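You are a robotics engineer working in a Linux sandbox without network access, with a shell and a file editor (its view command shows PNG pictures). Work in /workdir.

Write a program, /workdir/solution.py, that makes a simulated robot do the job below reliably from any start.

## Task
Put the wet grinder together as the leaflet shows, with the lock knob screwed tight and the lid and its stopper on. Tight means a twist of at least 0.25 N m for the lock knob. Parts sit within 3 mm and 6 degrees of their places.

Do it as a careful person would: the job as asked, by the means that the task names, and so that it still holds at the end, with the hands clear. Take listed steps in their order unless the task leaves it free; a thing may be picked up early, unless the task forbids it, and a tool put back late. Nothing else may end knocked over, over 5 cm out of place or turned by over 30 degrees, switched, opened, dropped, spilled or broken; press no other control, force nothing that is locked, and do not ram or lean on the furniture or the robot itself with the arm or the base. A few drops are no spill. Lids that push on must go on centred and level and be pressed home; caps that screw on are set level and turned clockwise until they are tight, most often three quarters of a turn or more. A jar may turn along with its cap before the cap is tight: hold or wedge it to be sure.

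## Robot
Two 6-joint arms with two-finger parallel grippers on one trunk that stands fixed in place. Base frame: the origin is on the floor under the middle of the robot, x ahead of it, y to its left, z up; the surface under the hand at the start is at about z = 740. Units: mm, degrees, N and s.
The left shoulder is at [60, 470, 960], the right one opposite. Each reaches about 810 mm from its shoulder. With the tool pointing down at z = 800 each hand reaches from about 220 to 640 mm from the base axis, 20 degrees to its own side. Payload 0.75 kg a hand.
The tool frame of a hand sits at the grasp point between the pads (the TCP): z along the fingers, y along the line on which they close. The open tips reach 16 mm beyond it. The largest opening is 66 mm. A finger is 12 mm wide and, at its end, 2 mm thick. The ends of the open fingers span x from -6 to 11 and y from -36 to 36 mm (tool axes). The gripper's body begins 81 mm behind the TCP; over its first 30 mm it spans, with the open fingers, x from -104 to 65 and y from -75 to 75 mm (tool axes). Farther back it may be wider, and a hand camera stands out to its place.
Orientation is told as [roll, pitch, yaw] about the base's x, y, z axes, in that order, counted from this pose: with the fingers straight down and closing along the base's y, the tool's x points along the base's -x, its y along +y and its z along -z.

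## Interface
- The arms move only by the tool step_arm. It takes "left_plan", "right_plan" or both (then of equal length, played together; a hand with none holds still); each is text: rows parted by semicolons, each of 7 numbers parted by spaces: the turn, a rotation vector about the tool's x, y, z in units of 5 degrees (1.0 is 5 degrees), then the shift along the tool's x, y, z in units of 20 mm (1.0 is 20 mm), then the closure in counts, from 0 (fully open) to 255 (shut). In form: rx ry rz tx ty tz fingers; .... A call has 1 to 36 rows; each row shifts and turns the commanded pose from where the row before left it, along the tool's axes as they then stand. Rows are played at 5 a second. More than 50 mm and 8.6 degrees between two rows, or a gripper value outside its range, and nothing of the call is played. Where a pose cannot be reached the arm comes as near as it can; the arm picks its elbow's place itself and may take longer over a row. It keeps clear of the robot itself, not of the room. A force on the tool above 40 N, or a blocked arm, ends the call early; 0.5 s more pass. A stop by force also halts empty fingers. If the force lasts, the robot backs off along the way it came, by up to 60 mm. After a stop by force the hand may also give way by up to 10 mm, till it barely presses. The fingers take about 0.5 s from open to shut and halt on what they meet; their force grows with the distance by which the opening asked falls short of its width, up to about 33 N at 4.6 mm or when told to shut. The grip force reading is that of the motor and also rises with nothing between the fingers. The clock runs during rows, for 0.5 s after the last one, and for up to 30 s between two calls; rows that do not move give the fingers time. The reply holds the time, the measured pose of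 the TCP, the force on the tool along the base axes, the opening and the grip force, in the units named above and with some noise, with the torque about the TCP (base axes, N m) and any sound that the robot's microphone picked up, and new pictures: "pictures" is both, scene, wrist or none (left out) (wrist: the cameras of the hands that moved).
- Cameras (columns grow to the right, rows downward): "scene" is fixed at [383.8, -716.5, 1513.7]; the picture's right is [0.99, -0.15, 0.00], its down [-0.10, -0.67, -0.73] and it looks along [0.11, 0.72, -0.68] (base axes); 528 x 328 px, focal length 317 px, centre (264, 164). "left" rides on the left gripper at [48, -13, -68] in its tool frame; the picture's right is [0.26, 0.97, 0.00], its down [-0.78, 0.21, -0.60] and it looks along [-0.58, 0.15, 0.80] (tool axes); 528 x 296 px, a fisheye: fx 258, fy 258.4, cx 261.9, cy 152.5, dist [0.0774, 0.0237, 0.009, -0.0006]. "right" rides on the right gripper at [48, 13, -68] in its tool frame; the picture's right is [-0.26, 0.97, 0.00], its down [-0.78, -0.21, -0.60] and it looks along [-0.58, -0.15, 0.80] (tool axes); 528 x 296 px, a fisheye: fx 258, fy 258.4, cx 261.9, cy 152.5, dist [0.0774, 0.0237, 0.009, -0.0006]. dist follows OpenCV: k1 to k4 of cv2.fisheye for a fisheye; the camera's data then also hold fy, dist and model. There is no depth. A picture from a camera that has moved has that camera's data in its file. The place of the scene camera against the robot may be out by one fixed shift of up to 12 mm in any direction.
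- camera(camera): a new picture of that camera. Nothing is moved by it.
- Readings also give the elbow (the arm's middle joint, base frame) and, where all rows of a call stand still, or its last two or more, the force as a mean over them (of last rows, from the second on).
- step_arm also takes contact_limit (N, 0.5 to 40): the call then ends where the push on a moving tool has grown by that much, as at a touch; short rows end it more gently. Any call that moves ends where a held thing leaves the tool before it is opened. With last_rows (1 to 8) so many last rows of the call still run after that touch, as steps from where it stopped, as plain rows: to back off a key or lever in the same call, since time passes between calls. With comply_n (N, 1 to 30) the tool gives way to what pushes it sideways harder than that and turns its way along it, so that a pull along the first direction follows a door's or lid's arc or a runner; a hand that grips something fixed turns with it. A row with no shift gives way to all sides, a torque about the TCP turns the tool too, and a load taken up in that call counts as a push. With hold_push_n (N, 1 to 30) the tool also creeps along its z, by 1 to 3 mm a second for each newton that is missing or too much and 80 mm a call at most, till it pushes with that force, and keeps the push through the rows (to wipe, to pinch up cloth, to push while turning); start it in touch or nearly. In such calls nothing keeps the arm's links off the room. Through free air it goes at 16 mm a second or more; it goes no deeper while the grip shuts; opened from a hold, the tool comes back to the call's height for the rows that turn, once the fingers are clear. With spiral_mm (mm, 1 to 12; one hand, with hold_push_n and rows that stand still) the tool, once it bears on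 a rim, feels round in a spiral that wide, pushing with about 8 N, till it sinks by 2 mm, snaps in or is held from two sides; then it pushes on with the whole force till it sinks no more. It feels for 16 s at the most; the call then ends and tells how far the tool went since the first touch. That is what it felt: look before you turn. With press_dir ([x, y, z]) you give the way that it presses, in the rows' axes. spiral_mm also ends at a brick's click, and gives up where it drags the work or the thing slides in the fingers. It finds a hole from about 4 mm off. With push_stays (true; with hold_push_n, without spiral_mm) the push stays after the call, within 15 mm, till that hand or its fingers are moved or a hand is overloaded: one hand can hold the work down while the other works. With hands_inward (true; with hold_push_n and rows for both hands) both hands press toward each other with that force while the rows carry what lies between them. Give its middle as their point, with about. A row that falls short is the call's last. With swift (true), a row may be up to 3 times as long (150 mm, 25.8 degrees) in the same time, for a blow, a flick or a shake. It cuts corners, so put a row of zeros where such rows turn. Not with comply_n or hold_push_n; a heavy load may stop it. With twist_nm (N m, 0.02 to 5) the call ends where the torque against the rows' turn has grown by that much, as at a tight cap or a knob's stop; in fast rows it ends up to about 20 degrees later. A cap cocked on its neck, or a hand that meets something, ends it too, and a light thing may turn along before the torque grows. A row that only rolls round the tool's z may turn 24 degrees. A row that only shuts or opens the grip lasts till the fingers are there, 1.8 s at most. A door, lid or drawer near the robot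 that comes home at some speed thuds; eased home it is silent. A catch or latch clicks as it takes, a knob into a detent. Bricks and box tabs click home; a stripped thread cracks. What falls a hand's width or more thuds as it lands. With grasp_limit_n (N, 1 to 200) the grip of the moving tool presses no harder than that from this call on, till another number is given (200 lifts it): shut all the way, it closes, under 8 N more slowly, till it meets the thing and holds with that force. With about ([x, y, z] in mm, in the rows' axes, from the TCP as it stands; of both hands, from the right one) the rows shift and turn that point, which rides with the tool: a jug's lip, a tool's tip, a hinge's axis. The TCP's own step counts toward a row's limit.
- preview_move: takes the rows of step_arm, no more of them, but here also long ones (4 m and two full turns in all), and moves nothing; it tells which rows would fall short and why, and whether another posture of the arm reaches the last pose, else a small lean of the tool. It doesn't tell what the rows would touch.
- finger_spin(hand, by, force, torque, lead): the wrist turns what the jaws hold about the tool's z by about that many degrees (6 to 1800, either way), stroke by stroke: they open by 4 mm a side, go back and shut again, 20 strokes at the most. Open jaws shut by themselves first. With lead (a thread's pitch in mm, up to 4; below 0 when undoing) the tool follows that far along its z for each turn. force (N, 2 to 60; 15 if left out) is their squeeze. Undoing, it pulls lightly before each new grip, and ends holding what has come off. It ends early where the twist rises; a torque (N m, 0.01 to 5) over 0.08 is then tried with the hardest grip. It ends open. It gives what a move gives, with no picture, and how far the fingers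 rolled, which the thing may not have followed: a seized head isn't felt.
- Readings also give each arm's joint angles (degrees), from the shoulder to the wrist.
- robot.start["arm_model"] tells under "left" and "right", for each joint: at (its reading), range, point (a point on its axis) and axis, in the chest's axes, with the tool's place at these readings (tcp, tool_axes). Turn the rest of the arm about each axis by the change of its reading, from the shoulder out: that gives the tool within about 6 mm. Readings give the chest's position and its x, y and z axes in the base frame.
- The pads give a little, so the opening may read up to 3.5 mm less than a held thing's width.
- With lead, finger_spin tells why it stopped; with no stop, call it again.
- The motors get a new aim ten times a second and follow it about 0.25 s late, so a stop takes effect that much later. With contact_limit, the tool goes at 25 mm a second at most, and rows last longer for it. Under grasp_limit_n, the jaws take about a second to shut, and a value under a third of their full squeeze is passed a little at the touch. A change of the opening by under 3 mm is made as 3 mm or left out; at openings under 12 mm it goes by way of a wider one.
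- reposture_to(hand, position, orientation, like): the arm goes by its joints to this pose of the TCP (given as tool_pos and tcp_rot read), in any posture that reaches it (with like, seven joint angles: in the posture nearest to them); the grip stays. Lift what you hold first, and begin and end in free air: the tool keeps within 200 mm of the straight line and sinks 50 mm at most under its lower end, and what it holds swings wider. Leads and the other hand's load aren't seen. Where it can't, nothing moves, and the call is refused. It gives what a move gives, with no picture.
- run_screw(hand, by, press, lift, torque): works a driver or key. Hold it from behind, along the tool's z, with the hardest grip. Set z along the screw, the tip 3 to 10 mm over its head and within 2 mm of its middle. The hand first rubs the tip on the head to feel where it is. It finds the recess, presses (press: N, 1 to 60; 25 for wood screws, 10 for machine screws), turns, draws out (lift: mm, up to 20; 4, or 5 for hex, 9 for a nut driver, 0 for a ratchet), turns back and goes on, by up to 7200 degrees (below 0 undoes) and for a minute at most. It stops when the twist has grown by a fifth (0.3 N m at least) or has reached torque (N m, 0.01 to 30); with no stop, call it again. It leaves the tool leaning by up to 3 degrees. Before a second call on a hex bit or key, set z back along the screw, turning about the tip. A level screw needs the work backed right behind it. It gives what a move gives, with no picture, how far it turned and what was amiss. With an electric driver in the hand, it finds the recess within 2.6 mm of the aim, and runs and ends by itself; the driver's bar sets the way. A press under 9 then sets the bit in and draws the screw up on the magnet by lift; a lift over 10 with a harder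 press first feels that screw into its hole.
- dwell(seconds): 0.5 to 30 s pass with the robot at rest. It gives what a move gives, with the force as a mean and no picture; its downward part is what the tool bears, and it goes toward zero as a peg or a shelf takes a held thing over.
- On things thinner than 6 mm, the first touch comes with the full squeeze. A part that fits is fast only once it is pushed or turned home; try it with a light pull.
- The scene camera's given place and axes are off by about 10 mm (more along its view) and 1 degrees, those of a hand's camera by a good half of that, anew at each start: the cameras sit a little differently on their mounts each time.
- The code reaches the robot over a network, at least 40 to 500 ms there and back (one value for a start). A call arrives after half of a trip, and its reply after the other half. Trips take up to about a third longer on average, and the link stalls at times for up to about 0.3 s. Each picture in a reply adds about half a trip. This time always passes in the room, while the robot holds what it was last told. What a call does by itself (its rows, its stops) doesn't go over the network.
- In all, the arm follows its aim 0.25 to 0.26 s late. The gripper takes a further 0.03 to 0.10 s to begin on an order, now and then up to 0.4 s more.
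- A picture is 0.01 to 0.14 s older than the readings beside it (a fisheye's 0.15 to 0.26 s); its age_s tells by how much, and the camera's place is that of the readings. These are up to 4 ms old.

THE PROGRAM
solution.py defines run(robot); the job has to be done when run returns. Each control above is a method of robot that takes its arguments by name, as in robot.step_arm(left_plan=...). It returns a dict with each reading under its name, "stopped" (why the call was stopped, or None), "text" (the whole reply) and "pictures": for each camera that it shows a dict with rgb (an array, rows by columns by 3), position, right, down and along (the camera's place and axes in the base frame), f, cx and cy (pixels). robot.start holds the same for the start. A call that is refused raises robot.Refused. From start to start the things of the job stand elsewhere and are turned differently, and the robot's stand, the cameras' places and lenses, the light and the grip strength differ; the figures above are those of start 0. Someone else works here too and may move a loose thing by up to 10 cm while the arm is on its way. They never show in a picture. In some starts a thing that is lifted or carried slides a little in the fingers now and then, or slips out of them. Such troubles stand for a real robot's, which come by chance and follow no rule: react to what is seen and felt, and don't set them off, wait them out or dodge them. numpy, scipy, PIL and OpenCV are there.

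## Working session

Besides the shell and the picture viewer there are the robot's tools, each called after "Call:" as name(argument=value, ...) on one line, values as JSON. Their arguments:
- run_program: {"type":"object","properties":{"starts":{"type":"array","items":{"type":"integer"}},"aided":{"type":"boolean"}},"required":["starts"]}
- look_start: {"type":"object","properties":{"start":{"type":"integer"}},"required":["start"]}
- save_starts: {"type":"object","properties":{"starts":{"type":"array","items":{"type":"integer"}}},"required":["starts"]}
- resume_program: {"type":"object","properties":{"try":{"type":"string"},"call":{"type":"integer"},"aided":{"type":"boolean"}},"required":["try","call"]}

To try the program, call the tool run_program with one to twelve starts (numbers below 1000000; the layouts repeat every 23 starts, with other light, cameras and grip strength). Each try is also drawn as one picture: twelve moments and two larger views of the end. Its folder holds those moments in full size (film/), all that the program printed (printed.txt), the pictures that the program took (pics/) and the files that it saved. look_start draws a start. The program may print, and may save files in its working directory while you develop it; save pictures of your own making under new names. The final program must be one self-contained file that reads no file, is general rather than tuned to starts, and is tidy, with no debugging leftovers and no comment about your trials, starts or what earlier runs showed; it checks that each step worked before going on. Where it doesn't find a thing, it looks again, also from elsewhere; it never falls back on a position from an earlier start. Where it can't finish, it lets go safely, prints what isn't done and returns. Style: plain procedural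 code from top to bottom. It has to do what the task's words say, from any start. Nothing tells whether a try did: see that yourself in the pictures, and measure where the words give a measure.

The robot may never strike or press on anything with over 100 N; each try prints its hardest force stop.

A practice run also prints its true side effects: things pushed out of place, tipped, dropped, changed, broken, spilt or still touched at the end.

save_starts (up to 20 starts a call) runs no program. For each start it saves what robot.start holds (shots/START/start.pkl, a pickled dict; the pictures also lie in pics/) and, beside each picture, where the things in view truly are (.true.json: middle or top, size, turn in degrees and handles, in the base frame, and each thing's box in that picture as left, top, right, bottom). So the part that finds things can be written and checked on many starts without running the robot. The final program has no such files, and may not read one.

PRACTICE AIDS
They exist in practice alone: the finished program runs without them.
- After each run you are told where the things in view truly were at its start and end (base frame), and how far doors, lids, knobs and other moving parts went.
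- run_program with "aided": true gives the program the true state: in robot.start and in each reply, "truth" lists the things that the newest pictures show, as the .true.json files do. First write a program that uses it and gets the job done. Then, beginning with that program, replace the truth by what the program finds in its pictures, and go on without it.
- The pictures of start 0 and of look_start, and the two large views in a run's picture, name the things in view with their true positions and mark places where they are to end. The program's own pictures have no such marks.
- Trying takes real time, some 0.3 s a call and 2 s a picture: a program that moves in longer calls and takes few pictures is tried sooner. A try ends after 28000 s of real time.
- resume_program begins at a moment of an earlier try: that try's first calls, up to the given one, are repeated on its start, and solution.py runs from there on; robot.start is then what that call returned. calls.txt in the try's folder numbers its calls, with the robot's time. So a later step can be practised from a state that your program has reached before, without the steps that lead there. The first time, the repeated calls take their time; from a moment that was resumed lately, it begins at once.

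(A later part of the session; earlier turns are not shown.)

```bash
cd /workdir && cat src/10_kinematics.py src/20_motion.py src/25_shapes.py
```

```text
"""Assembles the wet grinder with both arms. Units are mm, degrees and N; poses are 4 x 4 matrices."""
from itertools import product
from types import SimpleNamespace

import cv2
import numpy as np
from scipy.sparse.csgraph import dijkstra
from scipy.spatial import ConvexHull
from scipy.spatial.transform import Rotation

cv2.setNumThreads(1)

LEFT, RIGHT = "left", "right"
HANDS = (LEFT, RIGHT)
TABLE = 740.0
MAT = 748.0
UP = np.array([0.0, 0.0, 1.0])

state = SimpleNamespace()


class Trouble(Exception):
    """A step did not work out."""


# ---------------------------------------------------------------- geometry

def norm(v):
    return np.linalg.norm(v, axis=-1)


def unit(v):
    v = np.asarray(v, float)
    return v / (norm(v)[..., None] + 1e-12)


def wrap(angle, period=360.0):
    return (angle + period / 2) % period - period / 2


def frame(position=(0, 0, 0), rotation=np.eye(3)):
    pose = np.eye(4)
    pose[:3, :3], pose[:3, 3] = rotation, position
    return pose


def shift(x=0.0, y=0.0, z=0.0):
    return frame((x, y, z))


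def axis_turn(axis, degrees):
    c, s = np.cos(np.radians(degrees)), np.sin(np.radians(degrees))
    i, j = (axis + 1) % 3, (axis + 2) % 3
    pose = np.eye(4)
    pose[i, i], pose[i, j], pose[j, i], pose[j, j] = c, -s, s, c
    return pose


def rx(degrees):
    return axis_turn(0, degrees)


def ry(degrees):
    return axis_turn(1, degrees)


def rz(degrees):
    return axis_turn(2, degrees)


def twist(v):
    """Pose from a shift (mm) and a rotation vector (degrees)."""
    return frame(v[:3], cv2.Rodrigues(np.radians(np.asarray(v[3:6], float)))[0])


def untwist(pose):
    return np.r_[pose[:3, 3], np.degrees(Rotation.from_matrix(pose[:3, :3]).as_rotvec())]


def inv(pose):
    return frame(-pose[:3, :3].T @ pose[:3, 3], pose[:3, :3].T)


def apply(pose, points):
    return np.asarray(points, float) @ pose[:3, :3].T + pose[:3, 3]


def blend(a, b, share):
    return a @ twist(untwist(inv(a) @ b) * share)


def heading(v):
    return np.degrees(np.arctan2(v[1], v[0]))


def angle(a, b):
    return np.degrees(np.arccos(np.clip(unit(a) @ unit(b), -1, 1)))


def pointing(position, azimuth, lean, spin=0.0):
    """Tool pose that leans from straight down toward an azimuth; spin 0 has the camera underneath."""
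    return frame(position) @ rz(azimuth) @ ry(180 - lean) @ rz(spin)


# ---------------------------------------------------------------- arm model

SHOULDER = {LEFT: np.array([60.0, 470.0, 960.0]), RIGHT: np.array([60.0, -470.0, 960.0])}
SENSE = {LEFT: -1.0, RIGHT: 1.0}
UPPER_ARM, FOREARM, HAND_LENGTH = (59.5, 0.0, 300.0), 300.0, 199.7
LOWEST = np.array([-170.0, -95.0, 19.0, -170.0, 10.0, -171.0])
HIGHEST = np.array([170.0, 69.5, 160.0, 170.0, 123.0, 171.0])


def links(hand, q):
    """Frames of the upper arm, the forearm and the tool at the joint angles q."""
    s = SENSE[hand]
    upper = frame(SHOULDER[hand]) @ rz(s * q[0]) @ ry(q[1])
    fore = upper @ frame(UPPER_ARM) @ ry(q[2]) @ rz(s * q[3])
    tool = fore @ shift(z=FOREARM) @ ry(q[4]) @ rz(s * q[5]) @ shift(z=HAND_LENGTH)
    return upper, fore, tool


def forward(hand, q):
    return links(hand, q)[2]


def inverse(hand, pose, flip=False):
    """Elbow-up joint angles for a tool pose or an array of them; out of reach the arm is stretched toward it."""
    s = SENSE[hand]
    x, y, z = np.moveaxis(pose[..., :3, 3] - pose[..., :3, 2] * HAND_LENGTH - SHOULDER[hand], -1, 0)
    upper, crank = np.hypot(UPPER_ARM[0], UPPER_ARM[2]), np.arctan2(UPPER_ARM[0], UPPER_ARM[2])
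    bend = np.arccos(np.clip((x * x + y * y + z * z - upper ** 2 - FOREARM ** 2) / (2 * upper * FOREARM), -1, 1))
    pitch = np.arctan2(np.hypot(x, y), z) - np.arctan2(FOREARM * np.sin(bend), upper + FOREARM * np.cos(bend))
    waist = np.arctan2(y, x)
    cos_w, sin_w, cos_p, sin_p = (f(a)[..., None] for a in (waist, pitch + bend) for f in (np.cos, np.sin))
    ahead = cos_w * pose[..., 0, :3] + sin_w * pose[..., 1, :3]
    mx, my = cos_p * ahead - sin_p * pose[..., 2, :3], cos_w * pose[..., 1, :3] - sin_w * pose[..., 0, :3]
    mz = sin_p * ahead + cos_p * pose[..., 2, :3]
    side = -1 if flip else 1
    roll, spin = np.arctan2(side * my[..., 2], side * mx[..., 2]), np.arctan2(side * mz[..., 1], -side * mz[..., 0])
    return np.degrees(np.stack([s * waist, pitch - crank, bend + crank, s * roll, side * np.arccos(mz[..., 2].clip(-1, 1)), s * spin], -1))


def slack(q):
    """Degrees left to the nearest joint limit; the stretched elbow and wrist count as limits."""
    return np.minimum(q - LOWEST, HIGHEST - q).min(-1)


def mounting(hand, errors):
    """Where the arm truly stands. errors: six joint offsets, the camera's and the stand's twist."""
    return frame(SHOULDER[hand]) @ twist(errors[12:18]) @ frame(-SHOULDER[hand])


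def true_tool(hand, q):
    arm = state.arms[hand]
    return arm.stand @ forward(hand, q + arm.errors[:6]) @ arm.jaws


def true_camera(hand, q, errors=None):
    errors, given = state.arms[hand].errors if errors is None else errors, state.arms[hand].mount
    seat = frame(given[:3, 3] + errors[6:9], twist(errors[6:12])[:3, :3] @ given[:3, :3])
    return mounting(hand, errors) @ forward(hand, q + errors[:6]) @ seat


def lens(hand):
    """The hand camera's pose in the tool frame."""
    return inv(true_tool(hand, LOWEST)) @ true_camera(hand, LOWEST)


def joints_for(hand, pose):
    """Joint readings at which the tool truly has this pose."""
    arm = state.arms[hand]
    return inverse(hand, inv(arm.stand) @ pose @ inv(arm.jaws)) - arm.errors[:6]


def tool_pose(hand):
    return true_tool(hand, state.arms[hand].q)


def bearing(hand, position):
    return heading(np.asarray(position)[:2] - SHOULDER[hand][:2])


# ---------------------------------------------------------------- motion

OPEN, SHUT = 0, 255
FULL_OPENING = 66.0
SAG = np.array([(0, 0.19, 0.11, 0, 0.07, 0), (0, 0.15, 0.156, 0.6, 0.35, 0)])
FRICTION = np.array([(0.28, 0, 0.1, 0.12, 0.12, 0.25), (0, 0.085, 0.055, 0, 0, 0)])
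COMPLIANCE = np.array([0.05, 0.014, 0.017, 0.05, 0.035, 0.3])
LIFTING_LIMIT = 100.0
JERK = np.array([0.11, 0.06, 0.06, 0.11, 0.09, 0.1])
JOINT_SETS = [np.flatnonzero([n >> j & 1 for j in range(6)]) for n in range(1, 64)]


def read_pose(reply, hand):
    turn = Rotation.from_euler("xyz", reply[hand + "_tcp_rot"], degrees=True).as_matrix()
    return frame(reply[hand + "_tool_pos"], turn @ np.diag([-1.0, 1.0, -1.0]))


def picture_pose(picture):
    u, _, v = np.linalg.svd(np.array([picture["right"], picture["down"], picture["along"]], float).T)
    return frame(picture["position"], u @ v)


def take_readings(reply):
    for hand, arm in state.arms.items():
        arm.q = inverse(hand, read_pose(reply, hand), reply[hand + "_joint angles"][5] < 0)
        arm.opening = reply[hand + "_opening"]
        arm.force = np.array(reply[hand + "_ft_force"], float)
        arm.torque = np.array(reply[hand + "_wrist_torque"], float)
    return reply


def begin(robot):
    state.robot, state.shapes = robot, make_shapes()
    state.arms, state.poses, state.held, state.lost, state.grips, state.mounted = {}, {}, {}, {}, {}, {}
    state.random, state.tried, state.relayed, state.origins = np.random.default_rng(1), [], set(), {}
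    for hand in HANDS:
        mount = inv(read_pose(robot.start, hand)) @ picture_pose(robot.start["pictures"][hand])
        mount[:3, 3] = 48, 13 * SENSE[hand], -68
        state.arms[hand] = SimpleNamespace(errors=np.zeros(18), stand=np.eye(4), jaws=np.eye(4), mount=mount,
                                           grip=OPEN, tint=np.zeros(2), load=0.0, up=-UP, bias=np.zeros((2, 6)))
    take_readings(robot.start)
    for hand in HANDS:
        anchor(hand)


def anchor(hand):
    """Makes the arm's aim known again by sending it to where it is."""
    arm = state.arms[hand]
    arm.aim, arm.anchored = arm.q + band(hand, arm.q).mean(0), True
    pose = forward(hand, arm.aim)
    turn = Rotation.from_matrix(pose[:3, :3] @ np.diag([-1.0, 1.0, -1.0])).as_euler("xyz", degrees=True)
    try:
        take_readings(state.robot.reposture_to(hand=hand, position=pose[:3, 3].tolist(), orientation=turn.tolist()))
    except state.robot.Refused:
        arm.aim, arm.anchored = arm.q.copy(), False


def steady(hand):
    """Anchors the arm, except under a load that it would sink with."""
    if not state.arms[hand].anchored or state.arms[hand].load < 10:
        anchor(hand)


def row_text(steps, grips):
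    return "; ".join(" ".join("%.5f" % v for v in np.r_[s[3:] / 5, s[:3] / 20]) + " %d" % g
                     for s, g in zip(steps, grips))


def play(paths, **options):
    """Sends the arms' aims along equally long lists of joint angles, one row each."""
    count = len(next(iter(paths.values())))
    for first in range(0, count, 36):
        plans = {}
        for hand, path in paths.items():
            arm = state.arms[hand]
            poses = [forward(hand, q) for q in [arm.aim] + list(path[first:first + 36])]
            steps = [untwist(inv(a) @ b) for a, b in zip(poses, poses[1:])]
            plans[hand + "_plan"] = row_text(steps, [arm.grip] * len(steps))
            arm.aim = np.array(path[first:first + 36][-1])
        reply = take_readings(state.robot.step_arm(**plans, **options))
        if reply["stopped"]:
            for hand in paths:
                state.arms[hand].aim, state.arms[hand].anchored = state.arms[hand].q.copy(), False
            break
    check_holds()
    return reply


def check_holds():
    """Fingers that have shut altogether have lost what they held."""
    for hand, (name, grasp) in state.held.items():
        if state.arms[hand].opening < 1.5:
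            state.lost[name] = (tool_pose(hand) @ state.held.pop(hand)[1])[:3, 3]
            set_load(hand, 0.0)
            raise Trouble("the %s slipped out of the %s hand" % (name, hand))


def timed(hand, corners, pace=1.0):
    """Rows along a chain of joint angles, eased in and out, within the limits for one row."""
    dense = [corners[0]]
    for a, b in zip(corners, corners[1:]):
        dense += list(np.linspace(a, b, int(np.abs(b - a).max() / 4) + 2)[1:])
    dense = np.array(dense)
    poses = [forward(hand, q) for q in dense]
    steps = np.array([untwist(inv(a) @ b) for a, b in zip(poses, poses[1:])])
    cost = np.max([norm(steps[:, :3]) / 40, norm(steps[:, 3:]) / 7.5, np.abs(np.diff(dense, axis=0)).max(1) / 8], 0)
    along = np.r_[0, np.cumsum(cost / pace + 1e-6)]
    count = int(np.ceil(along[-1] + 1.2 * min(1.0, along[-1] / 2)))
    speed = np.minimum(1.0, 0.4 * np.minimum(np.arange(count) + 1, count - np.arange(count)) + 0.1)
    marks = np.cumsum(speed) / speed.sum() * along[-1]
    return list(np.array([np.interp(marks, along, column) for column in dense.T]).T)


def band(hand, q):
    """A joint sticks while its aim leads it by something between these two bounds, set by weight and friction."""
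    arm = state.arms[hand]
    lever, droop = jacobian(hand, q, (0, 0, -150))[2], arm.load * COMPLIANCE * jacobian(hand, q, (0, 0, 15))[2]
    friction = FRICTION[0] + FRICTION[1] * np.abs(lever) + 0.33 * np.abs(droop)
    return SAG[0] + SAG[1] * lever + droop + np.outer((-1, 1), friction) + arm.bias


def set_load(hand, weight):
    state.arms[hand].load, state.arms[hand].bias = weight, np.zeros((2, 6))


def follow(hand, path, **options):
    """Takes the arm along joint angles, aiming ahead of them by what weight and friction hold back."""
    arm = state.arms[hand]
    lead, aims = arm.aim - arm.q, []
    for before, q in zip([arm.q] + list(path), path):
        bounds = band(hand, q)
        lead = np.clip(np.clip(lead, *bounds) + 5 * (q - before), *bounds)
        aims.append(q + lead)
    return play({hand: timed_again(hand, aims)}, **options)


def relax(hand):
    """Eases the aims to where the arm bears its load and presses on nothing."""
    arm = state.arms[hand]
    play({hand: timed_again(hand, np.linspace(arm.aim, arm.q + band(hand, arm.q).mean(0), 4)[1:])})


def timed_again(hand, aims):
    """Splits any row that has become too long."""
    rows, last = [], state.arms[hand].aim
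    for q in aims:
        step = untwist(inv(forward(hand, last)) @ forward(hand, q))
        count = int(max(norm(step[:3]) / 47, norm(step[3:]) / 8.3)) + 1
        rows += list(np.linspace(last, q, count + 1)[1:])
        last = q
    return rows


def straight(hand, start, goal):
    """Joint angles along the tool's straight way between two poses."""
    step = untwist(inv(start) @ goal)
    count = int(max(norm(step[:3]) / 12, norm(step[3:]) / 5)) + 2
    return [joints_for(hand, blend(start, goal, share)) for share in np.linspace(0, 1, count)]


def glide(hand, goal, pace=0.5, **options):
    return follow(hand, timed(hand, straight(hand, tool_pose(hand), goal), pace), **options)


def jacobian(hand, q, point):
    """Shift of a point that rides with the tool, and the tool's turn, per degree of each joint."""
    pose = true_tool(hand, q)
    moved = [true_tool(hand, q + step) for step in np.eye(6) * 0.01]
    return 100 * np.array([np.r_[apply(m, point) - apply(pose, point), untwist(m @ inv(pose))[3:]] for m in moved]).T


def offset(hand, goal, point):
    """The shift of a point that rides with the tool, and the turn, that are left to a goal."""
    pose = tool_pose(hand)
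    return np.r_[apply(goal, point) - apply(pose, point), untwist(goal @ inv(pose))[3:]]


def can_lift(hand, q):
    """Whether the shoulder is strong enough to raise the load at this reach."""
    return -state.arms[hand].load * jacobian(hand, q, (0, 0, 0))[2, 1] < LIFTING_LIMIT


def joint_step(slopes, miss, lifting):
    """The joint changes that best make up a miss, given that every joint that is moved jerks and may fall short."""
    sizes, best = norm(slopes.T), (np.inf, np.zeros(6))
    for joints in JOINT_SETS:
        change, part, doubt = np.zeros(6), slopes[:, joints], 0.1 * sizes
        change[joints] = np.linalg.solve(part.T @ part + np.diag(doubt[joints] ** 2), part.T @ miss)
        cost = np.sum((slopes @ change - miss) ** 2) + np.sum((doubt * change) ** 2) + np.sum((JERK * sizes)[joints] ** 2)
        if cost < best[0] and (lifting or change[1] >= 0):
            best = cost, change
    return best[1]


def step_toward(hand, goal, point, tolerance):
    """One short step toward a goal; a joint that did not follow last time is pushed a little harder."""
    arm, scale = state.arms[hand], np.r_[tolerance, 0.8, 0.8, 0.8]
    before, levers, (low, high) = arm.q, jacobian(hand, arm.q, point), band(hand, arm.q)
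    most = 0.3 + 4 * COMPLIANCE * norm(levers[:3].T)
    lead = np.clip(arm.aim - arm.q, low - most, high + most)
    lifting = can_lift(hand, arm.q)
    change = joint_step(levers / scale[:, None], offset(hand, goal, point) / scale, lifting)
    lead = np.where(change > 0, np.maximum(lead + 0.7 * change, high + change - 0.05), lead)
    lead = np.where(change < 0, np.minimum(lead + 0.7 * change, low + change + 0.05), lead)
    if change[0] == 0:
        lead[0] = 0
    if change[1] == 0 and not lifting:
        lead[1] = (low[1] + high[1]) / 2
    if play({hand: timed_again(hand, [arm.q + lead])})["stopped"]:
        relax(hand)
        raise Trouble("the %s arm met something" % hand)
    followed = np.array([change < 0, change > 0]) * ((arm.q - before) * np.sign(change) > np.maximum(0.15, 0.7 * np.abs(change)))
    arm.bias = np.clip(arm.bias + 0.35 * followed * (arm.aim - arm.q - band(hand, arm.q)), -0.5, 0.5)


def settle(hand, goal, point=(0, 0, 0), tolerance=(0.6, 0.6, 1.5), tries=8):
    """Brings a point of the tool to its place."""
    for _ in range(tries):
        miss = offset(hand, goal, point) / np.r_[tolerance, 2.2, 2.2, 1.5]
        if max(norm(miss[:2]), np.abs(miss).max()) < 1:
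            break
        step_toward(hand, goal, point, tolerance)


def push_of(hand):
    """How hard a sinking tool presses down, beyond its load and the joints' friction."""
    arm = state.arms[hand]
    return arm.force[2] + 0.9 * arm.load - 3.0


def descend(hand, goal, point=(0, 0, 0), step=4.0, push=3.5, tolerance=0.6, up=UP):
    """Lowers the tool straight to a goal in short steps; returns how far above it something holds it up, else 0."""
    height, stalls = -offset(hand, goal, point)[:3] @ up, 0
    while height > 0.4 * step:
        step_toward(hand, frame(up * max(height - step, 0)) @ goal, point, (tolerance, tolerance, 0.5 + 0.2 * step))
        before, height = height, -offset(hand, goal, point)[:3] @ up
        stalls = stalls + 1 if before - height < 0.3 * min(step, before) else 0
        if stalls and push_of(hand) > push or stalls > 5:
            return height
    return 0.0


def hold_still(hand, rows=1, **options):
    return play({hand: [state.arms[hand].aim] * rows}, **options)


def set_grip(hand, closure, **options):
    state.arms[hand].grip = int(closure)
    return hold_still(hand, 3, **options)


def open_to(hand, opening):
    """Opens the fingers with the arm at ease; that may shift the arm's aim."""
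    relax(hand)
    set_grip(hand, closure_for(opening))
    anchor(hand)


def press(hand, force):
    """Pushes straight down with about this force, by aiming each joint ahead by its share of it."""
    arm = state.arms[hand]
    for share in (0.4, 0.7, 1, 1, 1):
        levers = -jacobian(hand, arm.q, (0, 0, 0))[2]
        low, high = band(hand, arm.q)
        lead = (low + high) / 2 + (high - low) / 2 * np.clip(levers, -1, 1) + share * force * COMPLIANCE * levers
        if play({hand: timed_again(hand, np.linspace(arm.aim, arm.q + lead, 3)[1:])})["stopped"]:
            return anchor(hand)
    relax(hand)


def closure_for(opening):
    return int(np.clip(round(255 * (1 - opening / FULL_OPENING)), OPEN, SHUT))


# ---------------------------------------------------------------- shapes

CELL = 0.5


def distance_map(polygon):
    """Signed distances to a polygon on a grid around it."""
    low = polygon.min(0) - 30
    size = ((polygon.max(0) + 30 - low) / CELL).astype(int)
    mask = np.zeros(size[::-1], np.uint8)
    cv2.fillPoly(mask, [((polygon - low) / CELL * 16).round().astype(np.int32)], 1, shift=4)
    outer, inner = (cv2.distanceTransform(m, cv2.DIST_L2, cv2.DIST_MASK_PRECISE) for m in (1 - mask, mask))
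    return low, (CELL * (outer - np.maximum(inner - 1, 0))).astype(np.float16)


def look_up(chart, x, y):
    low, image = chart
    u, v = (x - low[0]) / CELL + 0.5, (y - low[1]) / CELL + 0.5
    i, j = u.clip(0, image.shape[1] - 1), v.clip(0, image.shape[0] - 1)
    return image[j.astype(int), i.astype(int)] + 0.8 * CELL * np.hypot(u - i, v - j)


def circle(radii, count=48):
    turns = np.arange(count) * 2 * np.pi / count
    return np.c_[np.cos(turns), np.sin(turns)] * np.reshape(radii, (-1, 1))


def rectangle(x0, x1, y0, y1):
    return np.array([(x0, y0), (x1, y0), (x1, y1), (x0, y1)], float)


def sweep(colour, outline, profile, hollow=False):
    """A body along z: an outline (None for a turned body) widened by each (offset, z) of a profile."""
    profile = np.array(profile, float)
    ring = circle(0.3) if outline is None else np.array(outline, float)
    sides = unit(np.roll(ring, -1, 0) - ring) @ [[0, -1], [1, 0]]
    mitre = (sides + np.roll(sides, 1, 0)) / (1 + (sides * np.roll(sides, 1, 0)).sum(1))[:, None]
    offsets = profile[:, 0] - 0.3 if outline is None else profile[:, 0]
    corners = np.array([np.c_[ring + max(offset, -0.2 if offset < -90 else offset) * mitre, np.full(len(ring), z)]
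                        for offset, z in zip(offsets, profile[:, 1])])
    slopes = unit(np.roll(profile, -1, 0) - profile) @ [[0, -1], [1, 0]]
    faces = np.array([np.c_[outward * sides, np.full(len(ring), upward)] for outward, upward in slopes])
    real = (profile[:, 0] > -90)
    edges = np.r_[np.concatenate([corners, np.roll(corners, -1, 1), faces, np.roll(faces, 1, 0)], -1)[real],
                  np.concatenate([corners, np.roll(corners, -1, 0), faces, np.roll(faces, 1, 1)], -1)[real & np.roll(real, -1)]]
    edges = edges.reshape(-1, 4, 3)
    if hollow:
        edges[:, 2:] *= np.where(np.abs(edges[:, 2:, 2:]) > 0.5, 1, -1)
    return SimpleNamespace(colour=colour, edges=edges, hollow=hollow, planes=None, profile=distance_map(profile),
                           outline=None if outline is None else distance_map(ring))


def turned(colour, *profile):
    """A turned body from its (radius, z) corners, going outward, up and back."""
    ends = [] if profile[0][0] != 0 else [(-99, profile[-1][1]), (-99, profile[0][1])]
    return sweep(colour, None, [p for p in profile if p[0] != 0] + ends)


def prism(colour, outline, z0, z1, hollow=False):
    return sweep(colour, outline, [(0, z0), (0, z1), (-99, z1), (-99, z0)], hollow)


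def block_corners(sections):
    return np.array([[(x, y, z) for x, y in rectangle(x0, x1, y0, y1)] for z, x0, x1, y0, y1 in sections])


def block(sections, spacing, pose=np.eye(4)):
    """A convex body from its cross-sections (z, x0, x1, y0, y1)."""
    rings = apply(pose, block_corners(sections))
    planes = np.unique(ConvexHull(rings.reshape(-1, 3)).equations.round(5), axis=0)
    lines = [line for a, b in zip(rings, rings[1:]) for line in zip(a, b)]
    for a, b in zip(rings, rings[1:]):
        for ring in np.linspace(a, b, int(abs(a[0, 2] - b[0, 2]) / spacing) + 2):
            lines += zip(ring, np.roll(ring, -1, 0))
    edges = []
    for a, b in lines:
        heights = planes[:, :3] @ (a + b) / 2 + planes[:, 3]
        touching = planes[heights > heights.max() - 0.01, :3]
        edges.append((a, b, touching[0], touching[-1]))
    return SimpleNamespace(colour="any", edges=edges, hollow=False, planes=planes)


def local_distance(shape, points):
    x, y, z = apply(shape.laid, points).T
    result = np.full(len(x), 999.0)
    for body in shape.bodies:
        if body.planes is not None:
            away = (points @ body.planes[:, :3].T + body.planes[:, 3]).max(1)
        else:
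            away = look_up(body.profile, np.hypot(x, y) if body.outline is None else look_up(body.outline, x, y), z)
        result = np.maximum(result, -away) if body.hollow else np.minimum(result, away)
    return result


def make_shape(bodies, spacing, laid=np.eye(4)):
    """Joins bodies and lists points along their edges, each with its tangent and its two faces' normals."""
    rows, colours = [], []
    for body in bodies:
        for a, b, n, m in body.edges:
            count = int(norm(b - a) / spacing) + 1
            rows += [(a + (b - a) * (k + 0.5) / count, (b - a) / count, n, m) for k in range(count)]
            colours += [body.colour] * count
    rows = np.array(rows) @ laid[:3, :3]
    rows[:, 0] += inv(laid)[:3, 3]
    shape = SimpleNamespace(bodies=bodies, laid=laid)
    outside = local_distance(shape, rows[:, 0] + 1.2 * unit(rows[:, 2] + rows[:, 3])) > 0.1
    shape.points, shape.steps, shape.normals = rows[outside, 0], rows[outside, 1], rows[outside, 2:]
    shape.colours = np.array(colours)[outside]
    shape.sharp = (shape.normals[:, 0] * shape.normals[:, 1]).sum(1) < 0.75
    shape.middle = (shape.points.min(0) + shape.points.max(0)) / 2
    shape.radius = norm(shape.points - shape.middle).max()
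    farthest_first = shape.points[np.argsort(-norm(shape.points - shape.middle))]
    shape.skin = farthest_first[np.unique((farthest_first / (1.8 * spacing)).round(), axis=0, return_index=True)[1]]
    return shape


FINGER = ((16, -2, 8.5, 0, 1.5), (-45, -19, 24, 0, 24), (-75, -28, 24, 0, 28))
FINGER_OUTLINE = ((16, -1.7, 8.4, 0, 0.1), (-36, -11.8, 20.7, -0.3, 17.8))
PALM = (((-75, -30, 8, -77, 77), (-97, -30, 8, -77, 77)), ((-97, -40, 25, -40, 40), (-215, -40, 40, -40, 40)),
        ((-95, -120, -30, -30, 30), (-137, -120, -30, -30, 30)), ((-66, 30, 65, -32, 32), (-100, 8, 65, -32, 32)))


def make_shapes():
    """The robot's hand and the grinder's parts. A part's origin is under its middle; a roller's is its stone's middle."""
    turns = np.arange(48) * np.pi / 24
    squircle = circle(100 / (np.abs(np.cos(turns)) ** 5 + np.abs(np.sin(turns)) ** 5) ** 0.2)
    channel = np.array([(16.3, -16.3), (16.3, -14.2), (31.5, -14.2), (31.5, -8.2), (27.5, -8.2), (27.5, -12.1), (16.3, -12.1),
                        (16.3, 12.1), (27.5, 12.1), (27.5, 8.2), (31.5, 8.2), (31.5, 14.2), (16.3, 14.2)])
    quarters = [rz(-90 * k)[:2, :2] for k in range(4)]
    lips = [prism("cream", rectangle(27.5, 31.5, *ys) @ turn, 0, 58.7) for turn in quarters for ys in ((-12, -6), (6, 12))]
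    blade = [(7.6, 22), (16, 22), (16, 0), (72, 0), (78, 6), (78, 68), (72, 74), (7.6, 74)]
    racks = [prism("any", rectangle(x - 2, x + 2, y - 16, y + 16), 8, 12) for x in (-92, -51) for y in (9, 114)]
    racks += [prism("any", rectangle(x - 8, x + 8, -137, -93), 8, 21) for x in (-100, -40)]
    shapes = {
        "finger": make_shape([block(FINGER, 6)], 4),
        "jaws": make_shape([block(FINGER_OUTLINE, 99, pose) for pose in finger_poses(np.eye(4), FULL_OPENING)], 1),
        "palm": make_shape([block(sections, 16) for sections in PALM], 10),
        "forearm": make_shape([block(((-30, -45, 45, -45, 45), (FOREARM + 20, -40, 40, -40, 40)), 40)], 25),
        "board": make_shape([prism("mat", rectangle(-135, 135, -165, 165), 0, 8)], 12),
        "racks": make_shape(racks, 12),
        "mat": make_shape([prism("mat", rectangle(-233, 233, -125, 125), 0, 8)], 12),
        "leaflet": make_shape([block(((0, 0, 300, -210, 210), (260, 149, 151, -210, 210)), 300)], 15),
        "base": make_shape([sweep("red", squircle, [(21, 8), (23.3, 13), (21.5, 108), (12, 126.5), (2, 130.5), (-99, 130.5), (-99, 8)]),
                            prism("clear", 1.14 * squircle, 0, 9), turned("any", (0, 130), (78, 130), (78, 138), (0, 138))], 8),
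        "post": make_shape([turned("any", (0, 138), (7.4, 138), (7.4, 212.5), (3.8, 213), (3.8, 269), (0, 269)),
                            prism("any", rectangle(-6.25, 6.25, -4, 4), 211, 228.3)], 2),
        "drum": make_shape([turned("any", (8.5, 0), (104, 0), (104, 90), (107, 94), (106, 95.5), (102.5, 95.5), (102, 17.3), (94, 17.4),
                                   (13, 17.3), (13, 74.5), (8.5, 74.5))], 6),
        "holder": make_shape([prism("cream", np.concatenate([channel @ turn for turn in quarters]), 0, 62)] + lips
                             + [prism("any", rectangle(-6.8, 6.8, -4.5, 4.5), 45, 62.01, hollow=True)], 3),
        "roller": make_shape([turned("stone", (0, -25), (31, -25), (33.7, -22), (33.7, 22), (31, 25), (0, 25)),
                              turned("any", (0, 24), (5, 24), (5, 34.5), (8.6, 34.5), (8.6, 41.3), (0, 41.3)),
                              turned("cream", (0, -26.5), (11, -26.5), (11, -24), (0, -24))], 3, ry(-90)),
        "wiper": make_shape([prism("teal", blade, -2.5, 2.5), prism("teal", rectangle(0, 7.6, 22, 74), -8.7, 8.7)], 3, rx(-90)),
        "plate": make_shape([turned("cream", (4.3, 0), (30.8, 0), (30.8, 4), (14, 5.5), (14, 16), (4.3, 16))], 3),
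        "ring": make_shape([turned("orange", (4.3, 0), (11.9, 0), (11.9, 12), (4.3, 12))], 2),
        "knob": make_shape([prism("black", circle(18.5 + 1.05 * np.cos(6 * turns) + 0.15 * np.cos(12 * turns)), 9.5, 22.3),
                            turned("black", (4, 0), (10, 0), (10, 11), (4, 11)), turned("black", (0, 21), (17, 21), (17, 24), (0, 24))], 2),
        "lid": make_shape([turned("red", (99.5, 7.5), (107.5, 7.5), (107.5, 10.7), (99.5, 10.7)),
                           turned("clear", (0, 0), (99, 0), (99, 50), (90, 60), (23, 70), (0, 70)),
                           turned("red", (19.5, 69.5), (24.2, 69.5), (24.2, 88), (19.5, 88))], 6),
        "stopper": make_shape([turned("red", (0, 0), (18, 0), (19, 11), (24, 11), (24, 13.5), (9, 15), (9, 29), (0, 29))], 3),
    }
    shapes["jaws"].sharp[:] = shapes["knob"].sharp[:] = False
    return shapes


def kind_of(name):
    return name.split()[0]


def shape_of(name):
    return state.shapes[kind_of(name)]


MIRROR = np.diag([1.0, -1.0, 1.0, 1.0])


def finger_poses(tool, opening):
    return [tool @ side @ shift(y=opening / 2) for side in (np.eye(4), MIRROR)]


def arm_things(hand, q, opening):
    """The forearm, the palm and the two fingers as (shape, pose)."""
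    arm = state.arms[hand]
    fore, tool = (arm.stand @ link for link in links(hand, q + arm.errors[:6])[1:])
    tool = tool @ arm.jaws
    return ([(state.shapes["forearm"], fore), (state.shapes["palm"], tool)]
            + [(state.shapes["finger"], pose) for pose in finger_poses(tool, opening)])


def distance(things, points, reach=30.0):
    """Distance from each point to the nearest of the (shape, pose) things; beyond reach it is only a bound."""
    result = np.full(len(points), reach)
    for shape, pose in things:
        near = np.flatnonzero(norm(points - apply(pose, shape.middle)) < shape.radius + reach)
        if len(near):
            result[near] = np.minimum(result[near], local_distance(shape, apply(inv(pose), points[near])))
    return result
```

```bash
cd /workdir && cat src/30_camera.py src/35_calibration.py src/40_fitting.py
```

```text
# ---------------------------------------------------------------- cameras

def make_view(hand, picture):
    """A hand camera's picture with the joint angles at which it was taken."""
    q = state.arms[hand].q
    view = SimpleNamespace(hand=hand, q=q, pose=true_camera(hand, q), rgb=picture["rgb"],
                           focal=np.array([picture["f"], picture["fy"]]), dist=np.array(picture["dist"]),
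                           centre=np.array([picture["cx"], picture["cy"]]),
                           hands={h: (arm.q, arm.opening) for h, arm in state.arms.items()},
                           held={h: (name, grasp.copy()) for h, (name, grasp) in state.held.items()})
    view.clear = np.pad(~finger_mask(view, 3)[1:-1, 1:-1], 1).astype(np.float32)
    return view


def project(view, points):
    """Pixels of points given in the base frame."""
    p = (np.asarray(points, float) - view.pose[:3, 3]) @ view.pose[:3, :3]
    r = norm(p[..., :2]) + 1e-9
    t = np.arctan2(r, p[..., 2])
    bent = t * np.polyval(np.r_[view.dist[::-1], 1.0], np.minimum(t * t, 2.0))
    return p[..., :2] * (bent / r)[..., None] * view.focal + view.centre


def camera_rays(view, pixels):
    """Unit rays in the camera's own frame."""
    p = (np.asarray(pixels, float) - view.centre) / view.focal
    r = norm(p) + 1e-9
    t = np.linspace(0, 1.4, 300)
    t = np.interp(r, t * np.polyval(np.r_[view.dist[::-1], 1.0], t * t), t)
    return np.concatenate([p * (np.sin(t) / r)[..., None], np.cos(t)[..., None]], -1)


def rays(view, pixels):
    return camera_rays(view, pixels) @ view.pose[:3, :3].T


def in_picture(view, pixels, border=2.0):
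    height, width = view.rgb.shape[:2]
    return ((pixels >= border) & (pixels <= np.array([width, height]) - 1 - border)).all(-1)


def sample(image, pixels):
    """Interpolated picture values at any array of pixels."""
    flat = np.asarray(pixels, np.float32).reshape(-1, 2)
    padded = np.zeros((len(flat) // 1024 * 1024 + 1024, 2), np.float32)
    padded[:len(flat)] = flat
    values = cv2.remap(image, padded.reshape(-1, 1024, 2), None, cv2.INTER_LINEAR, borderMode=cv2.BORDER_REPLICATE)
    return values.reshape((-1,) + image.shape[2:])[:len(flat)].reshape(np.shape(pixels)[:-1] + image.shape[2:])


def finger_mask(view, margin):
    """True where the camera's own fingers may cover the picture."""
    mask = np.zeros(view.rgb.shape[:2], np.uint8)
    tool = view.pose @ inv(lens(view.hand))
    for pose in finger_poses(tool, view.hands[view.hand][1]):
        corners = apply(pose, block_corners(FINGER))
        cuts = [np.linspace(a, b, 10) for a, b in zip(corners, corners[1:])]
        cuts = project(view, np.concatenate(cuts))
        for a, b in zip(cuts, cuts[1:]):
            cv2.fillConvexPoly(mask, cv2.convexHull(np.r_[a, b].round().astype(np.int32)), 1)
    return cv2.dilate(mask, cv2.getStructuringElement(cv2.MORPH_ELLIPSE, (2 * margin + 1,) * 2)) > 0


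# ---------------------------------------------------------------- self-calibration

ERROR_SIZES = np.array([1.5, 1.5, 1.5, 2, 2, 3, 4, 4, 4, 1, 1, 0.4, 1.5, 1.5, 1.5, 0.4, 0.7, 0.05])


def features(view):
    gray = cv2.cvtColor(view.rgb, cv2.COLOR_RGB2GRAY)
    sift = cv2.SIFT_create(1200, contrastThreshold=0.012, enable_precise_upscale=True)
    keys, words = sift.detectAndCompute(gray, (~finger_mask(view, 12)).astype(np.uint8))
    if len(keys) < 2:
        return np.zeros((0, 3)), np.zeros((0, 128), np.float32)
    return camera_rays(view, np.array([k.pt for k in keys])), np.sqrt(words / (words.sum(1, keepdims=True) + 1e-6))


def closest(origin_a, ray_a, origin_b, ray_b):
    """How far along two rays they pass each other."""
    base, dot = origin_b - origin_a, (ray_a * ray_b).sum(-1)
    a, b = (base * ray_a).sum(-1), (base * ray_b).sum(-1)
    return (a - dot * b) / (1 - dot ** 2 + 1e-9), (dot * a - b) / (1 - dot ** 2 + 1e-9)


def match_views(views, found, gate):
    """Pairs of rays to one point that agree with the camera poses within gate (radians)."""
    pairs = []
    for i, a in enumerate(views):
        for j, b in enumerate(views[:i]):
            (own_a, words_a), (own_b, words_b) = found[i], found[j]
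            if min(len(own_a), len(own_b)) < 8 or angle(a.pose[:3, 2], b.pose[:3, 2]) > 100:
                continue
            ray_a, ray_b = own_a @ a.pose[:3, :3].T, own_b @ b.pose[:3, :3].T
            planes = unit(np.cross(b.pose[:3, 3] - a.pose[:3, 3], ray_a))
            likeness = (words_a @ words_b.T) * (np.abs(planes.astype(np.float32) @ ray_b.T.astype(np.float32)) < gate)
            rows, best = np.arange(len(own_a)), likeness.argmax(1)
            first, mutual = likeness[rows, best], likeness.argmax(0)[best] == rows
            likeness[rows, best] = 0
            far_a, far_b = closest(a.pose[:3, 3], ray_a, b.pose[:3, 3], ray_b[best])
            good = mutual & (first > 0.88) & (1 - first < 0.55 * (1 - likeness.max(1)))
            good &= (np.minimum(far_a, far_b) > 60) & (np.maximum(far_a, far_b) < 1500)
            if good.sum() >= 6:
                pairs += [np.r_[i, j, own_a[k], own_b[best[k]], 0] for k in rows[good][:120]]
    return np.array(pairs).reshape(-1, 9)


def is_wood(rgb):
    r, g, b = np.moveaxis(np.asarray(rgb, np.float32) + 1, -1, 0)
    return (r > 1.12 * g) & (r < 2.0 * g) & (g > 1.12 * b) & (g > 40)


def match_table(views):
    """Pairs of rays to one spot of the table's grain, found by laying the pictures flat on the table."""
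    x, y = np.meshgrid(np.arange(200.0, 950), np.arange(-750.0, 750), indexing="ij")
    plane = np.stack([x, y, np.full_like(x, TABLE)], -1)
    flats = []
    for view in views:
        coarse = project(view, plane[::10, ::10]).astype(np.float32)
        grid = np.stack(np.meshgrid(np.arange(x.shape[1]), np.arange(x.shape[0])), -1).astype(np.float32) / 10
        pixels = cv2.remap(coarse, grid, None, cv2.INTER_LINEAR, borderValue=(-99, -99))
        smooth = cv2.GaussianBlur(view.rgb, (0, 0), 1)
        wood = cv2.erode((is_wood(smooth) & ~finger_mask(view, 6)).astype(np.uint8), np.ones((5, 5), np.uint8))
        usable = cv2.remap(wood, pixels, None, cv2.INTER_NEAREST)
        usable &= cv2.resize((norm(plane[::10, ::10] - view.pose[:3, 3]) < 1.7 * (view.pose[2, 3] - TABLE)).astype(np.uint8), x.shape[::-1])
        gray = np.log(cv2.remap(view.rgb[..., 1].astype(np.float32), pixels, None, cv2.INTER_CUBIC) .clip(0) + 5)
        grain = cv2.GaussianBlur(gray, (0, 0), 1.5) - cv2.GaussianBlur(gray, (0, 0), 5)
        flats.append((grain.astype(np.float16), cv2.erode(usable, np.ones((45, 45), np.uint8))[::25, ::25] > 0))
    pairs = []
    for i, a in enumerate(views):
        for j, b in enumerate(views[:i]):
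            for u, v in 25 * np.argwhere(flats[i][1] & flats[j][1]):
                if min(u, v) < 26 or u > x.shape[0] - 27 or v > x.shape[1] - 27:
                    continue
                score = cv2.matchTemplate(flats[j][0][u - 26:u + 27, v - 26:v + 27].astype(np.float32),
                                          flats[i][0][u - 20:u + 21, v - 20:v + 21].astype(np.float32), cv2.TM_CCOEFF_NORMED)
                m, n = np.unravel_index(score.argmax(), score.shape)
                if score[m, n] < 0.8 or min(m, n) == 0 or max(m, n) == 12:
                    continue
                s = score[m - 1:m + 2, n - 1:n + 2]
                curve = np.array([[s[0, 1] + s[2, 1] - 2 * s[1, 1], (s[2, 2] + s[0, 0] - s[0, 2] - s[2, 0]) / 4],
                                  [0, s[1, 0] + s[1, 2] - 2 * s[1, 1]]])
                curve[1, 0] = curve[0, 1]
                if np.linalg.eigvalsh(curve).max() > -0.002:
                    continue
                step = np.array([m - 6, n - 6]) - np.linalg.solve(curve, [s[2, 1] - s[0, 1], s[1, 2] - s[1, 0]]) / 2
                pairs.append(np.r_[i, j, unit(apply(inv(a.pose), plane[u, v])), unit(apply(inv(b.pose), plane[u, v] + np.r_[step, 0])), 1])
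    return np.array(pairs).reshape(-1, 9)


def pair_misses(poses, pairs):
    """In pixels: how far paired rays miss each other, and for the table's grain how far they meet off the table."""
    a, b = poses[pairs[:, 0].astype(int)], poses[pairs[:, 1].astype(int)]
    ray_a, ray_b = np.einsum("nij,nj->ni", a[:, :3, :3], pairs[:, 2:5]), np.einsum("nij,nj->ni", b[:, :3, :3], pairs[:, 5:8])
    base = unit(b[:, :3, 3] - a[:, :3, 3])
    cross_a, cross_b = np.cross(base, ray_a), np.cross(base, ray_b)
    apart = 260 * (cross_a * ray_b).sum(1) / np.hypot(norm(cross_a), norm(cross_b))
    wood = pairs[:, 8] > 0
    spots = [p[wood, :2, 3] + r[wood, :2] * ((TABLE - p[wood, 2, 3]) / r[wood, 2])[:, None] for p, r in ((a, ray_a), (b, ray_b))]
    return np.r_[apart[~wood], ((spots[0] - spots[1]) * [0.25, 0.5]).ravel()]


def adjust(views, pairs, scales):
    """Fits both arms' errors to the pairs; returns the share of pairs that then agree."""
    errors = np.concatenate([state.arms[hand].errors for hand in HANDS])
    prior = np.tile(0.5 / ERROR_SIZES, 2) ** 2

    def misses(values):
        return pair_misses(np.array([true_camera(v.hand, v.q, values.reshape(2, -1)[HANDS.index(v.hand)]) for v in views]), pairs)

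    for k, scale in enumerate(scales):
        miss = misses(errors)
        if k % 3 == 0:
            slopes = np.array([(misses(errors + step) - miss) / 0.01 for step in np.eye(36) * 0.01]).T
        weighted = slopes.T / (1 + (miss / scale) ** 2) ** 2 / max(1.0, scale) ** 2
        errors -= np.linalg.solve(weighted @ slopes + np.diag(prior), weighted @ miss + prior * errors)
    for hand, values in zip(HANDS, errors.reshape(2, -1)):
        state.arms[hand].errors, state.arms[hand].stand = values, mounting(hand, values)
    for view in views:
        view.pose = true_camera(view.hand, view.q)
    return float((np.abs(miss) < 1).mean())


def calibrate(views):
    found = [features(view) for view in views]
    adjust(views, match_views(views, found, 0.15), np.geomspace(25, 1.5, 12))
    pairs = match_views(views, found, 0.015)
    adjust(views, pairs, np.geomspace(3, 1, 6))
    return adjust(views, np.r_[pairs, match_table(views)], np.geomspace(3, 0.8, 9))


def find_jaws(views):
    """Measures where the open fingers truly are; they are what stays the same in all of a camera's pictures."""
    for hand in HANDS:
        own = [view for view in views if view.hand == hand]
        blank = SimpleNamespace(**vars(own[0]))
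        blank.rgb = np.percentile([view.rgb for view in own], 70, axis=0).astype(np.uint8)
        jaws, share = fit("jaws", np.eye(4), [blank], (1.5, 1.5, 1, 0.2, 0.2, 0.6), hand, pivot=(0, 0, 0))
        if share > 0.45:
            state.arms[hand].jaws = state.arms[hand].jaws @ jaws


# ---------------------------------------------------------------- colours

def hues(hand, rgb):
    """Red and blue against green as logarithms, without the camera's cast, and the brightness."""
    rgb = np.asarray(rgb, np.float32) + 6
    tint = state.arms[hand].tint
    return np.log(rgb[..., 0] / rgb[..., 1]) - tint[0], np.log(rgb[..., 2] / rgb[..., 1]) - tint[1], rgb.max(-1) - 6


def balance_colours(views):
    """Takes each camera's cast from the commonest hue of the table's wood."""
    spots = np.stack(np.meshgrid(np.arange(280, 780, 8), np.arange(-700, 700, 8), TABLE), -1).reshape(-1, 3)
    for hand in HANDS:
        seen = [(view, project(view, spots)) for view in views if view.hand == hand]
        rgb = np.concatenate([sample(view.rgb, pixels[sample(view.clear, pixels) > 0.9]) for view, pixels in seen])
        off = np.transpose(hues(hand, rgb[is_wood(rgb) & (rgb[:, 0] < 240)])[:2]) - (0.33, -0.47)
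        cast = np.zeros(2)
        for width in np.geomspace(0.15, 0.06, 12):
            cast = np.average(off, 0, np.exp(-0.5 * (norm(off - cast) / width) ** 2) + 1e-12)
        state.arms[hand].tint = state.arms[hand].tint + cast


def between(value, low, high, soft):
    return np.clip(np.minimum(value - low, high - value) / soft + 0.5, 0, 1)


def likeness(colour, hand, rgb):
    """From 0 to 1: how well pixels suit a named colour."""
    red, blue, light = hues(hand, rgb)
    if colour == "red":
        return between(red + 1.2 * np.minimum(blue, 0), 0.32, 9, 0.2) * between(blue, -0.3, 0.7, 0.15)
    if colour == "orange":
        return between(red - 0.5 * blue, 0.78, 9, 0.15) * between(blue, -9, -0.4, 0.2) * between(light, 90, 999, 30)
    if colour == "teal":
        return between(red, -9, -0.35, 0.2) * between(blue, -0.45, 0.12, 0.1)
    if colour == "mat":
        return between(blue - red, 0.22, 9, 0.12) * between(blue, 0.08, 9, 0.06)
    if colour == "wood":
        return between(red, 0.1, 0.62, 0.06) * between(blue, -0.9, -0.17, 0.08) * between(light, 45, 999, 10)
    plain = between(red, -0.1, 0.19, 0.08) * between(blue, -0.33, 0.08, 0.08)
    if colour == "cream":
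        return plain * between(light, 110, 999, 50)
    if colour == "black":
        gloss = np.clip(70 - light, 0, 40) / 80
        return between(light, -99, 120, 60) * between(red, -0.35, 0.3 + gloss, 0.15) * between(blue, -0.45 - gloss, 0.3, 0.15)
    return plain


# ---------------------------------------------------------------- fitting shapes to pictures

def surroundings(view, without=()):
    """What may hide things in a picture: the parts, the fingers and the other arm."""
    poses = dict(state.poses)
    poses.update({name: true_tool(hand, view.hands[hand][0]) @ grasp for hand, (name, grasp) in view.held.items()})
    things = [(shape_of(name), pose) for name, pose in poses.items() if name not in without]
    for hand, (q, opening) in view.hands.items():
        if hand != view.hand or "jaws" not in without:
            things += arm_things(hand, q, opening)[2 if hand == view.hand else 0:]
    return things


def unhidden(things, points, eye):
    """Which points have a free line of sight to the eye."""
    way, length = unit(eye - points), norm(eye - points)
    gone, free, active = np.full(len(points), 1.5), np.ones(len(points), bool), np.arange(len(points))
    middle, spread = points.mean(0), norm(points - points.mean(0)).max()
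    line = np.linspace(middle, eye, 12)
    things = [(s, pose) for s, pose in things if norm(line - apply(pose, s.middle)).min() < s.radius + spread + 20]
    while len(active):
        away = distance(things, points[active] + way[active] * gone[active, None], 60.0)
        free[active[away < -0.3]] = False
        gone[active] += np.maximum(away, 0.8 + 0.04 * gone[active])
        active = active[free[active] & (gone[active] < length[active] - 10)]
    return free


def visible_edges(shape, pose, view, things):
    """Points on the outlines and creases that a picture shows, with the way outward from each in the picture."""
    eye = view.pose[:3, 3]
    facing = (shape.normals * (apply(inv(pose), eye) - shape.points)[:, None]).sum(-1) > 0
    outline = facing[:, 0] != facing[:, 1]
    index = np.flatnonzero((outline | (facing[:, 0] & shape.sharp)) & (shape.colours != "clear"))
    index = index[in_picture(view, project(view, apply(pose, shape.points[index])), 4)]
    if len(index):
        index = index[unhidden(things + [(shape, pose)], apply(pose, shape.points[index] + 0.3 * shape.normals[index].sum(1)), eye)]
    points = apply(pose, shape.points[index])
    pixels = project(view, points)
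    along = (project(view, points + 0.1 * shape.steps[index] @ pose[:3, :3].T) - pixels) * 10
    across = unit(along) @ [[0, -1], [1, 0]]
    bulge = project(view, points + 0.1 * shape.normals[index].sum(1) @ pose[:3, :3].T) - pixels
    across *= np.where((bulge * across).sum(1) < 0, -1, 1)[:, None]
    return SimpleNamespace(points=points, pixels=pixels, across=across, outline=outline[index], colours=shape.colours[index],
                           weights=np.minimum(norm(along), 5) / 5 * np.where(outline[index], 1, 0.6))


def edge_peaks(view, edges, offsets):
    """How strongly the picture shows an edge of the right colour at each offset across each point."""
    along = edges.across @ [[0, -1], [1, 0]]
    places = edges.pixels[:, None] + edges.across[:, None] * offsets[:, None]
    image = view.rgb.astype(np.float32)
    rgb = np.mean([sample(image, places + k * along[:, None]) for k in (-2, -1, 0, 1, 2)], 0)
    change = np.roll(rgb, -2, 1) - np.roll(rgb, 2, 1)
    grey = change.mean(-1)
    slope = np.hypot(grey * np.where(edges.colours == "stone", 0.12, 1)[:, None], 1.2 * norm(change - grey[..., None]))
    peaks = (slope > np.roll(slope, 1, 1)) & (slope >= np.roll(slope, -1, 1)) & in_picture(view, places)
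    peaks[:, :4] = peaks[:, -4:] = False
    rival = cv2.dilate(slope.astype(np.float32), np.ones((1, 11), np.uint8))
    strength = peaks * slope ** 2 / (slope ** 2 + 100) * slope / (rival + 1e-6)
    for colour in set(edges.colours) - {"any"}:
        rows = edges.colours == colour
        suits = likeness(colour, view.hand, rgb[rows])
        inner, outer = np.roll(suits, 4, 1), np.roll(suits, -4, 1)
        strength[rows] *= 0.1 + 0.9 * np.where(edges.outline[rows, None], inner * (1 - 0.5 * outer), np.minimum(inner, outer))
    return strength.astype(np.float32)


def spread_peaks(peaks, width):
    """Gives each peak a bell of this width in samples."""
    reach = int(2.5 * width) + 1
    padded = np.pad(peaks, ((0, 0), (reach, reach)))
    return np.max([padded[:, reach + k:reach + k + peaks.shape[1]] * np.float32(np.exp(-0.5 * (k / width) ** 2))
                   for k in range(-reach, reach + 1)], 0)


def nudge(pose, centre, change):
    """Shifts a pose and turns it about a point, both along the outer axes."""
    return frame(centre) @ twist(change) @ frame(-centre) @ pose


def fit(name, pose, views, spread, carrier=None, rounds=3, pivot=None):
    """Fits a part's pose to pictures, starting within about spread (3 shifts, 3 turns) of it.

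    With a carrier, the pose is taken in that hand's tool frame. Returns the pose and the share of its edges found.
    """
    shape, spread = shape_of(name), np.array(spread, float) + 1e-6
    frames = [true_tool(carrier, view.hands[carrier][0]) if carrier else np.eye(4) for view in views]
    things = [surroundings(view, [name]) for view in views]
    random, total, share = np.random.default_rng(0), np.zeros(6), 0.0
    for stage in range(rounds):
        search = spread * (1, 0.35, 0.1, 0.1)[stage]
        centre = apply(pose, shape.middle if pivot is None else pivot)
        slopes, found = [], []
        for view, outer, others in zip(views, frames, things):
            edges = visible_edges(shape, outer @ pose, view, others)
            if len(edges.points) > 3:
                moved = [apply(outer @ nudge(np.eye(4), centre, step) @ inv(outer), edges.points) for step in np.eye(6) * 0.01]
                slopes.append(((project(view, np.array(moved)) - edges.pixels) * edges.across).sum(-1).T * 100)
                found.append((view, edges))
        if not found:
            return pose, 0.0
        slopes, weights = np.concatenate(slopes), np.concatenate([edges.weights for _, edges in found])
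        reach = int(np.clip(2.2 * np.percentile(norm(slopes * search), 80) + 5, 6, 45))
        offsets = np.arange(-reach, reach + 0.1, 0.5)
        peaks = np.concatenate([edge_peaks(view, edges, offsets) for view, edges in found])
        rows, change = np.arange(len(peaks)), np.zeros(6)
        few = rows[::len(rows) // 500 + 1]
        for scale, count in ((1, 1500), (0.4, 400), (0.15, 300))[min(stage, 2):]:
            bells = spread_peaks(peaks[few], max(2.0, 0.7 * scale * np.median(norm(slopes * spread))))
            tries = change + np.r_[np.zeros((1, 6)), random.normal(size=(count, 6))] * spread * scale
            columns = (2 * (tries @ slopes[few].T + reach) + 0.5).clip(0, len(offsets) - 1).astype(int)
            score = bells[np.arange(len(few)), columns] @ weights[few] / weights[few].sum()
            change = tries[np.argmax(score - 0.004 * (((total + tries) / spread) ** 2).sum(1))]
        for width in (1.5, 1.2, 1.0, 0.8, 0.8, 0.8):
            pull = peaks * np.exp(-0.5 * ((offsets - (slopes @ change)[:, None]) / width) ** 2)
            target = pull @ offsets / (pull.sum(1) + 1e-9)
            weighted = slopes.T * weights * pull.max(1) * 0.3
            change = np.linalg.solve(weighted @ slopes + np.diag(spread ** -2), weighted @ target - total / spread ** 2)
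        pose, total = nudge(pose, centre, change), total + change
        share = float(pull.max(1) @ weights / (weights.sum() + 3))
    return pose, share
```

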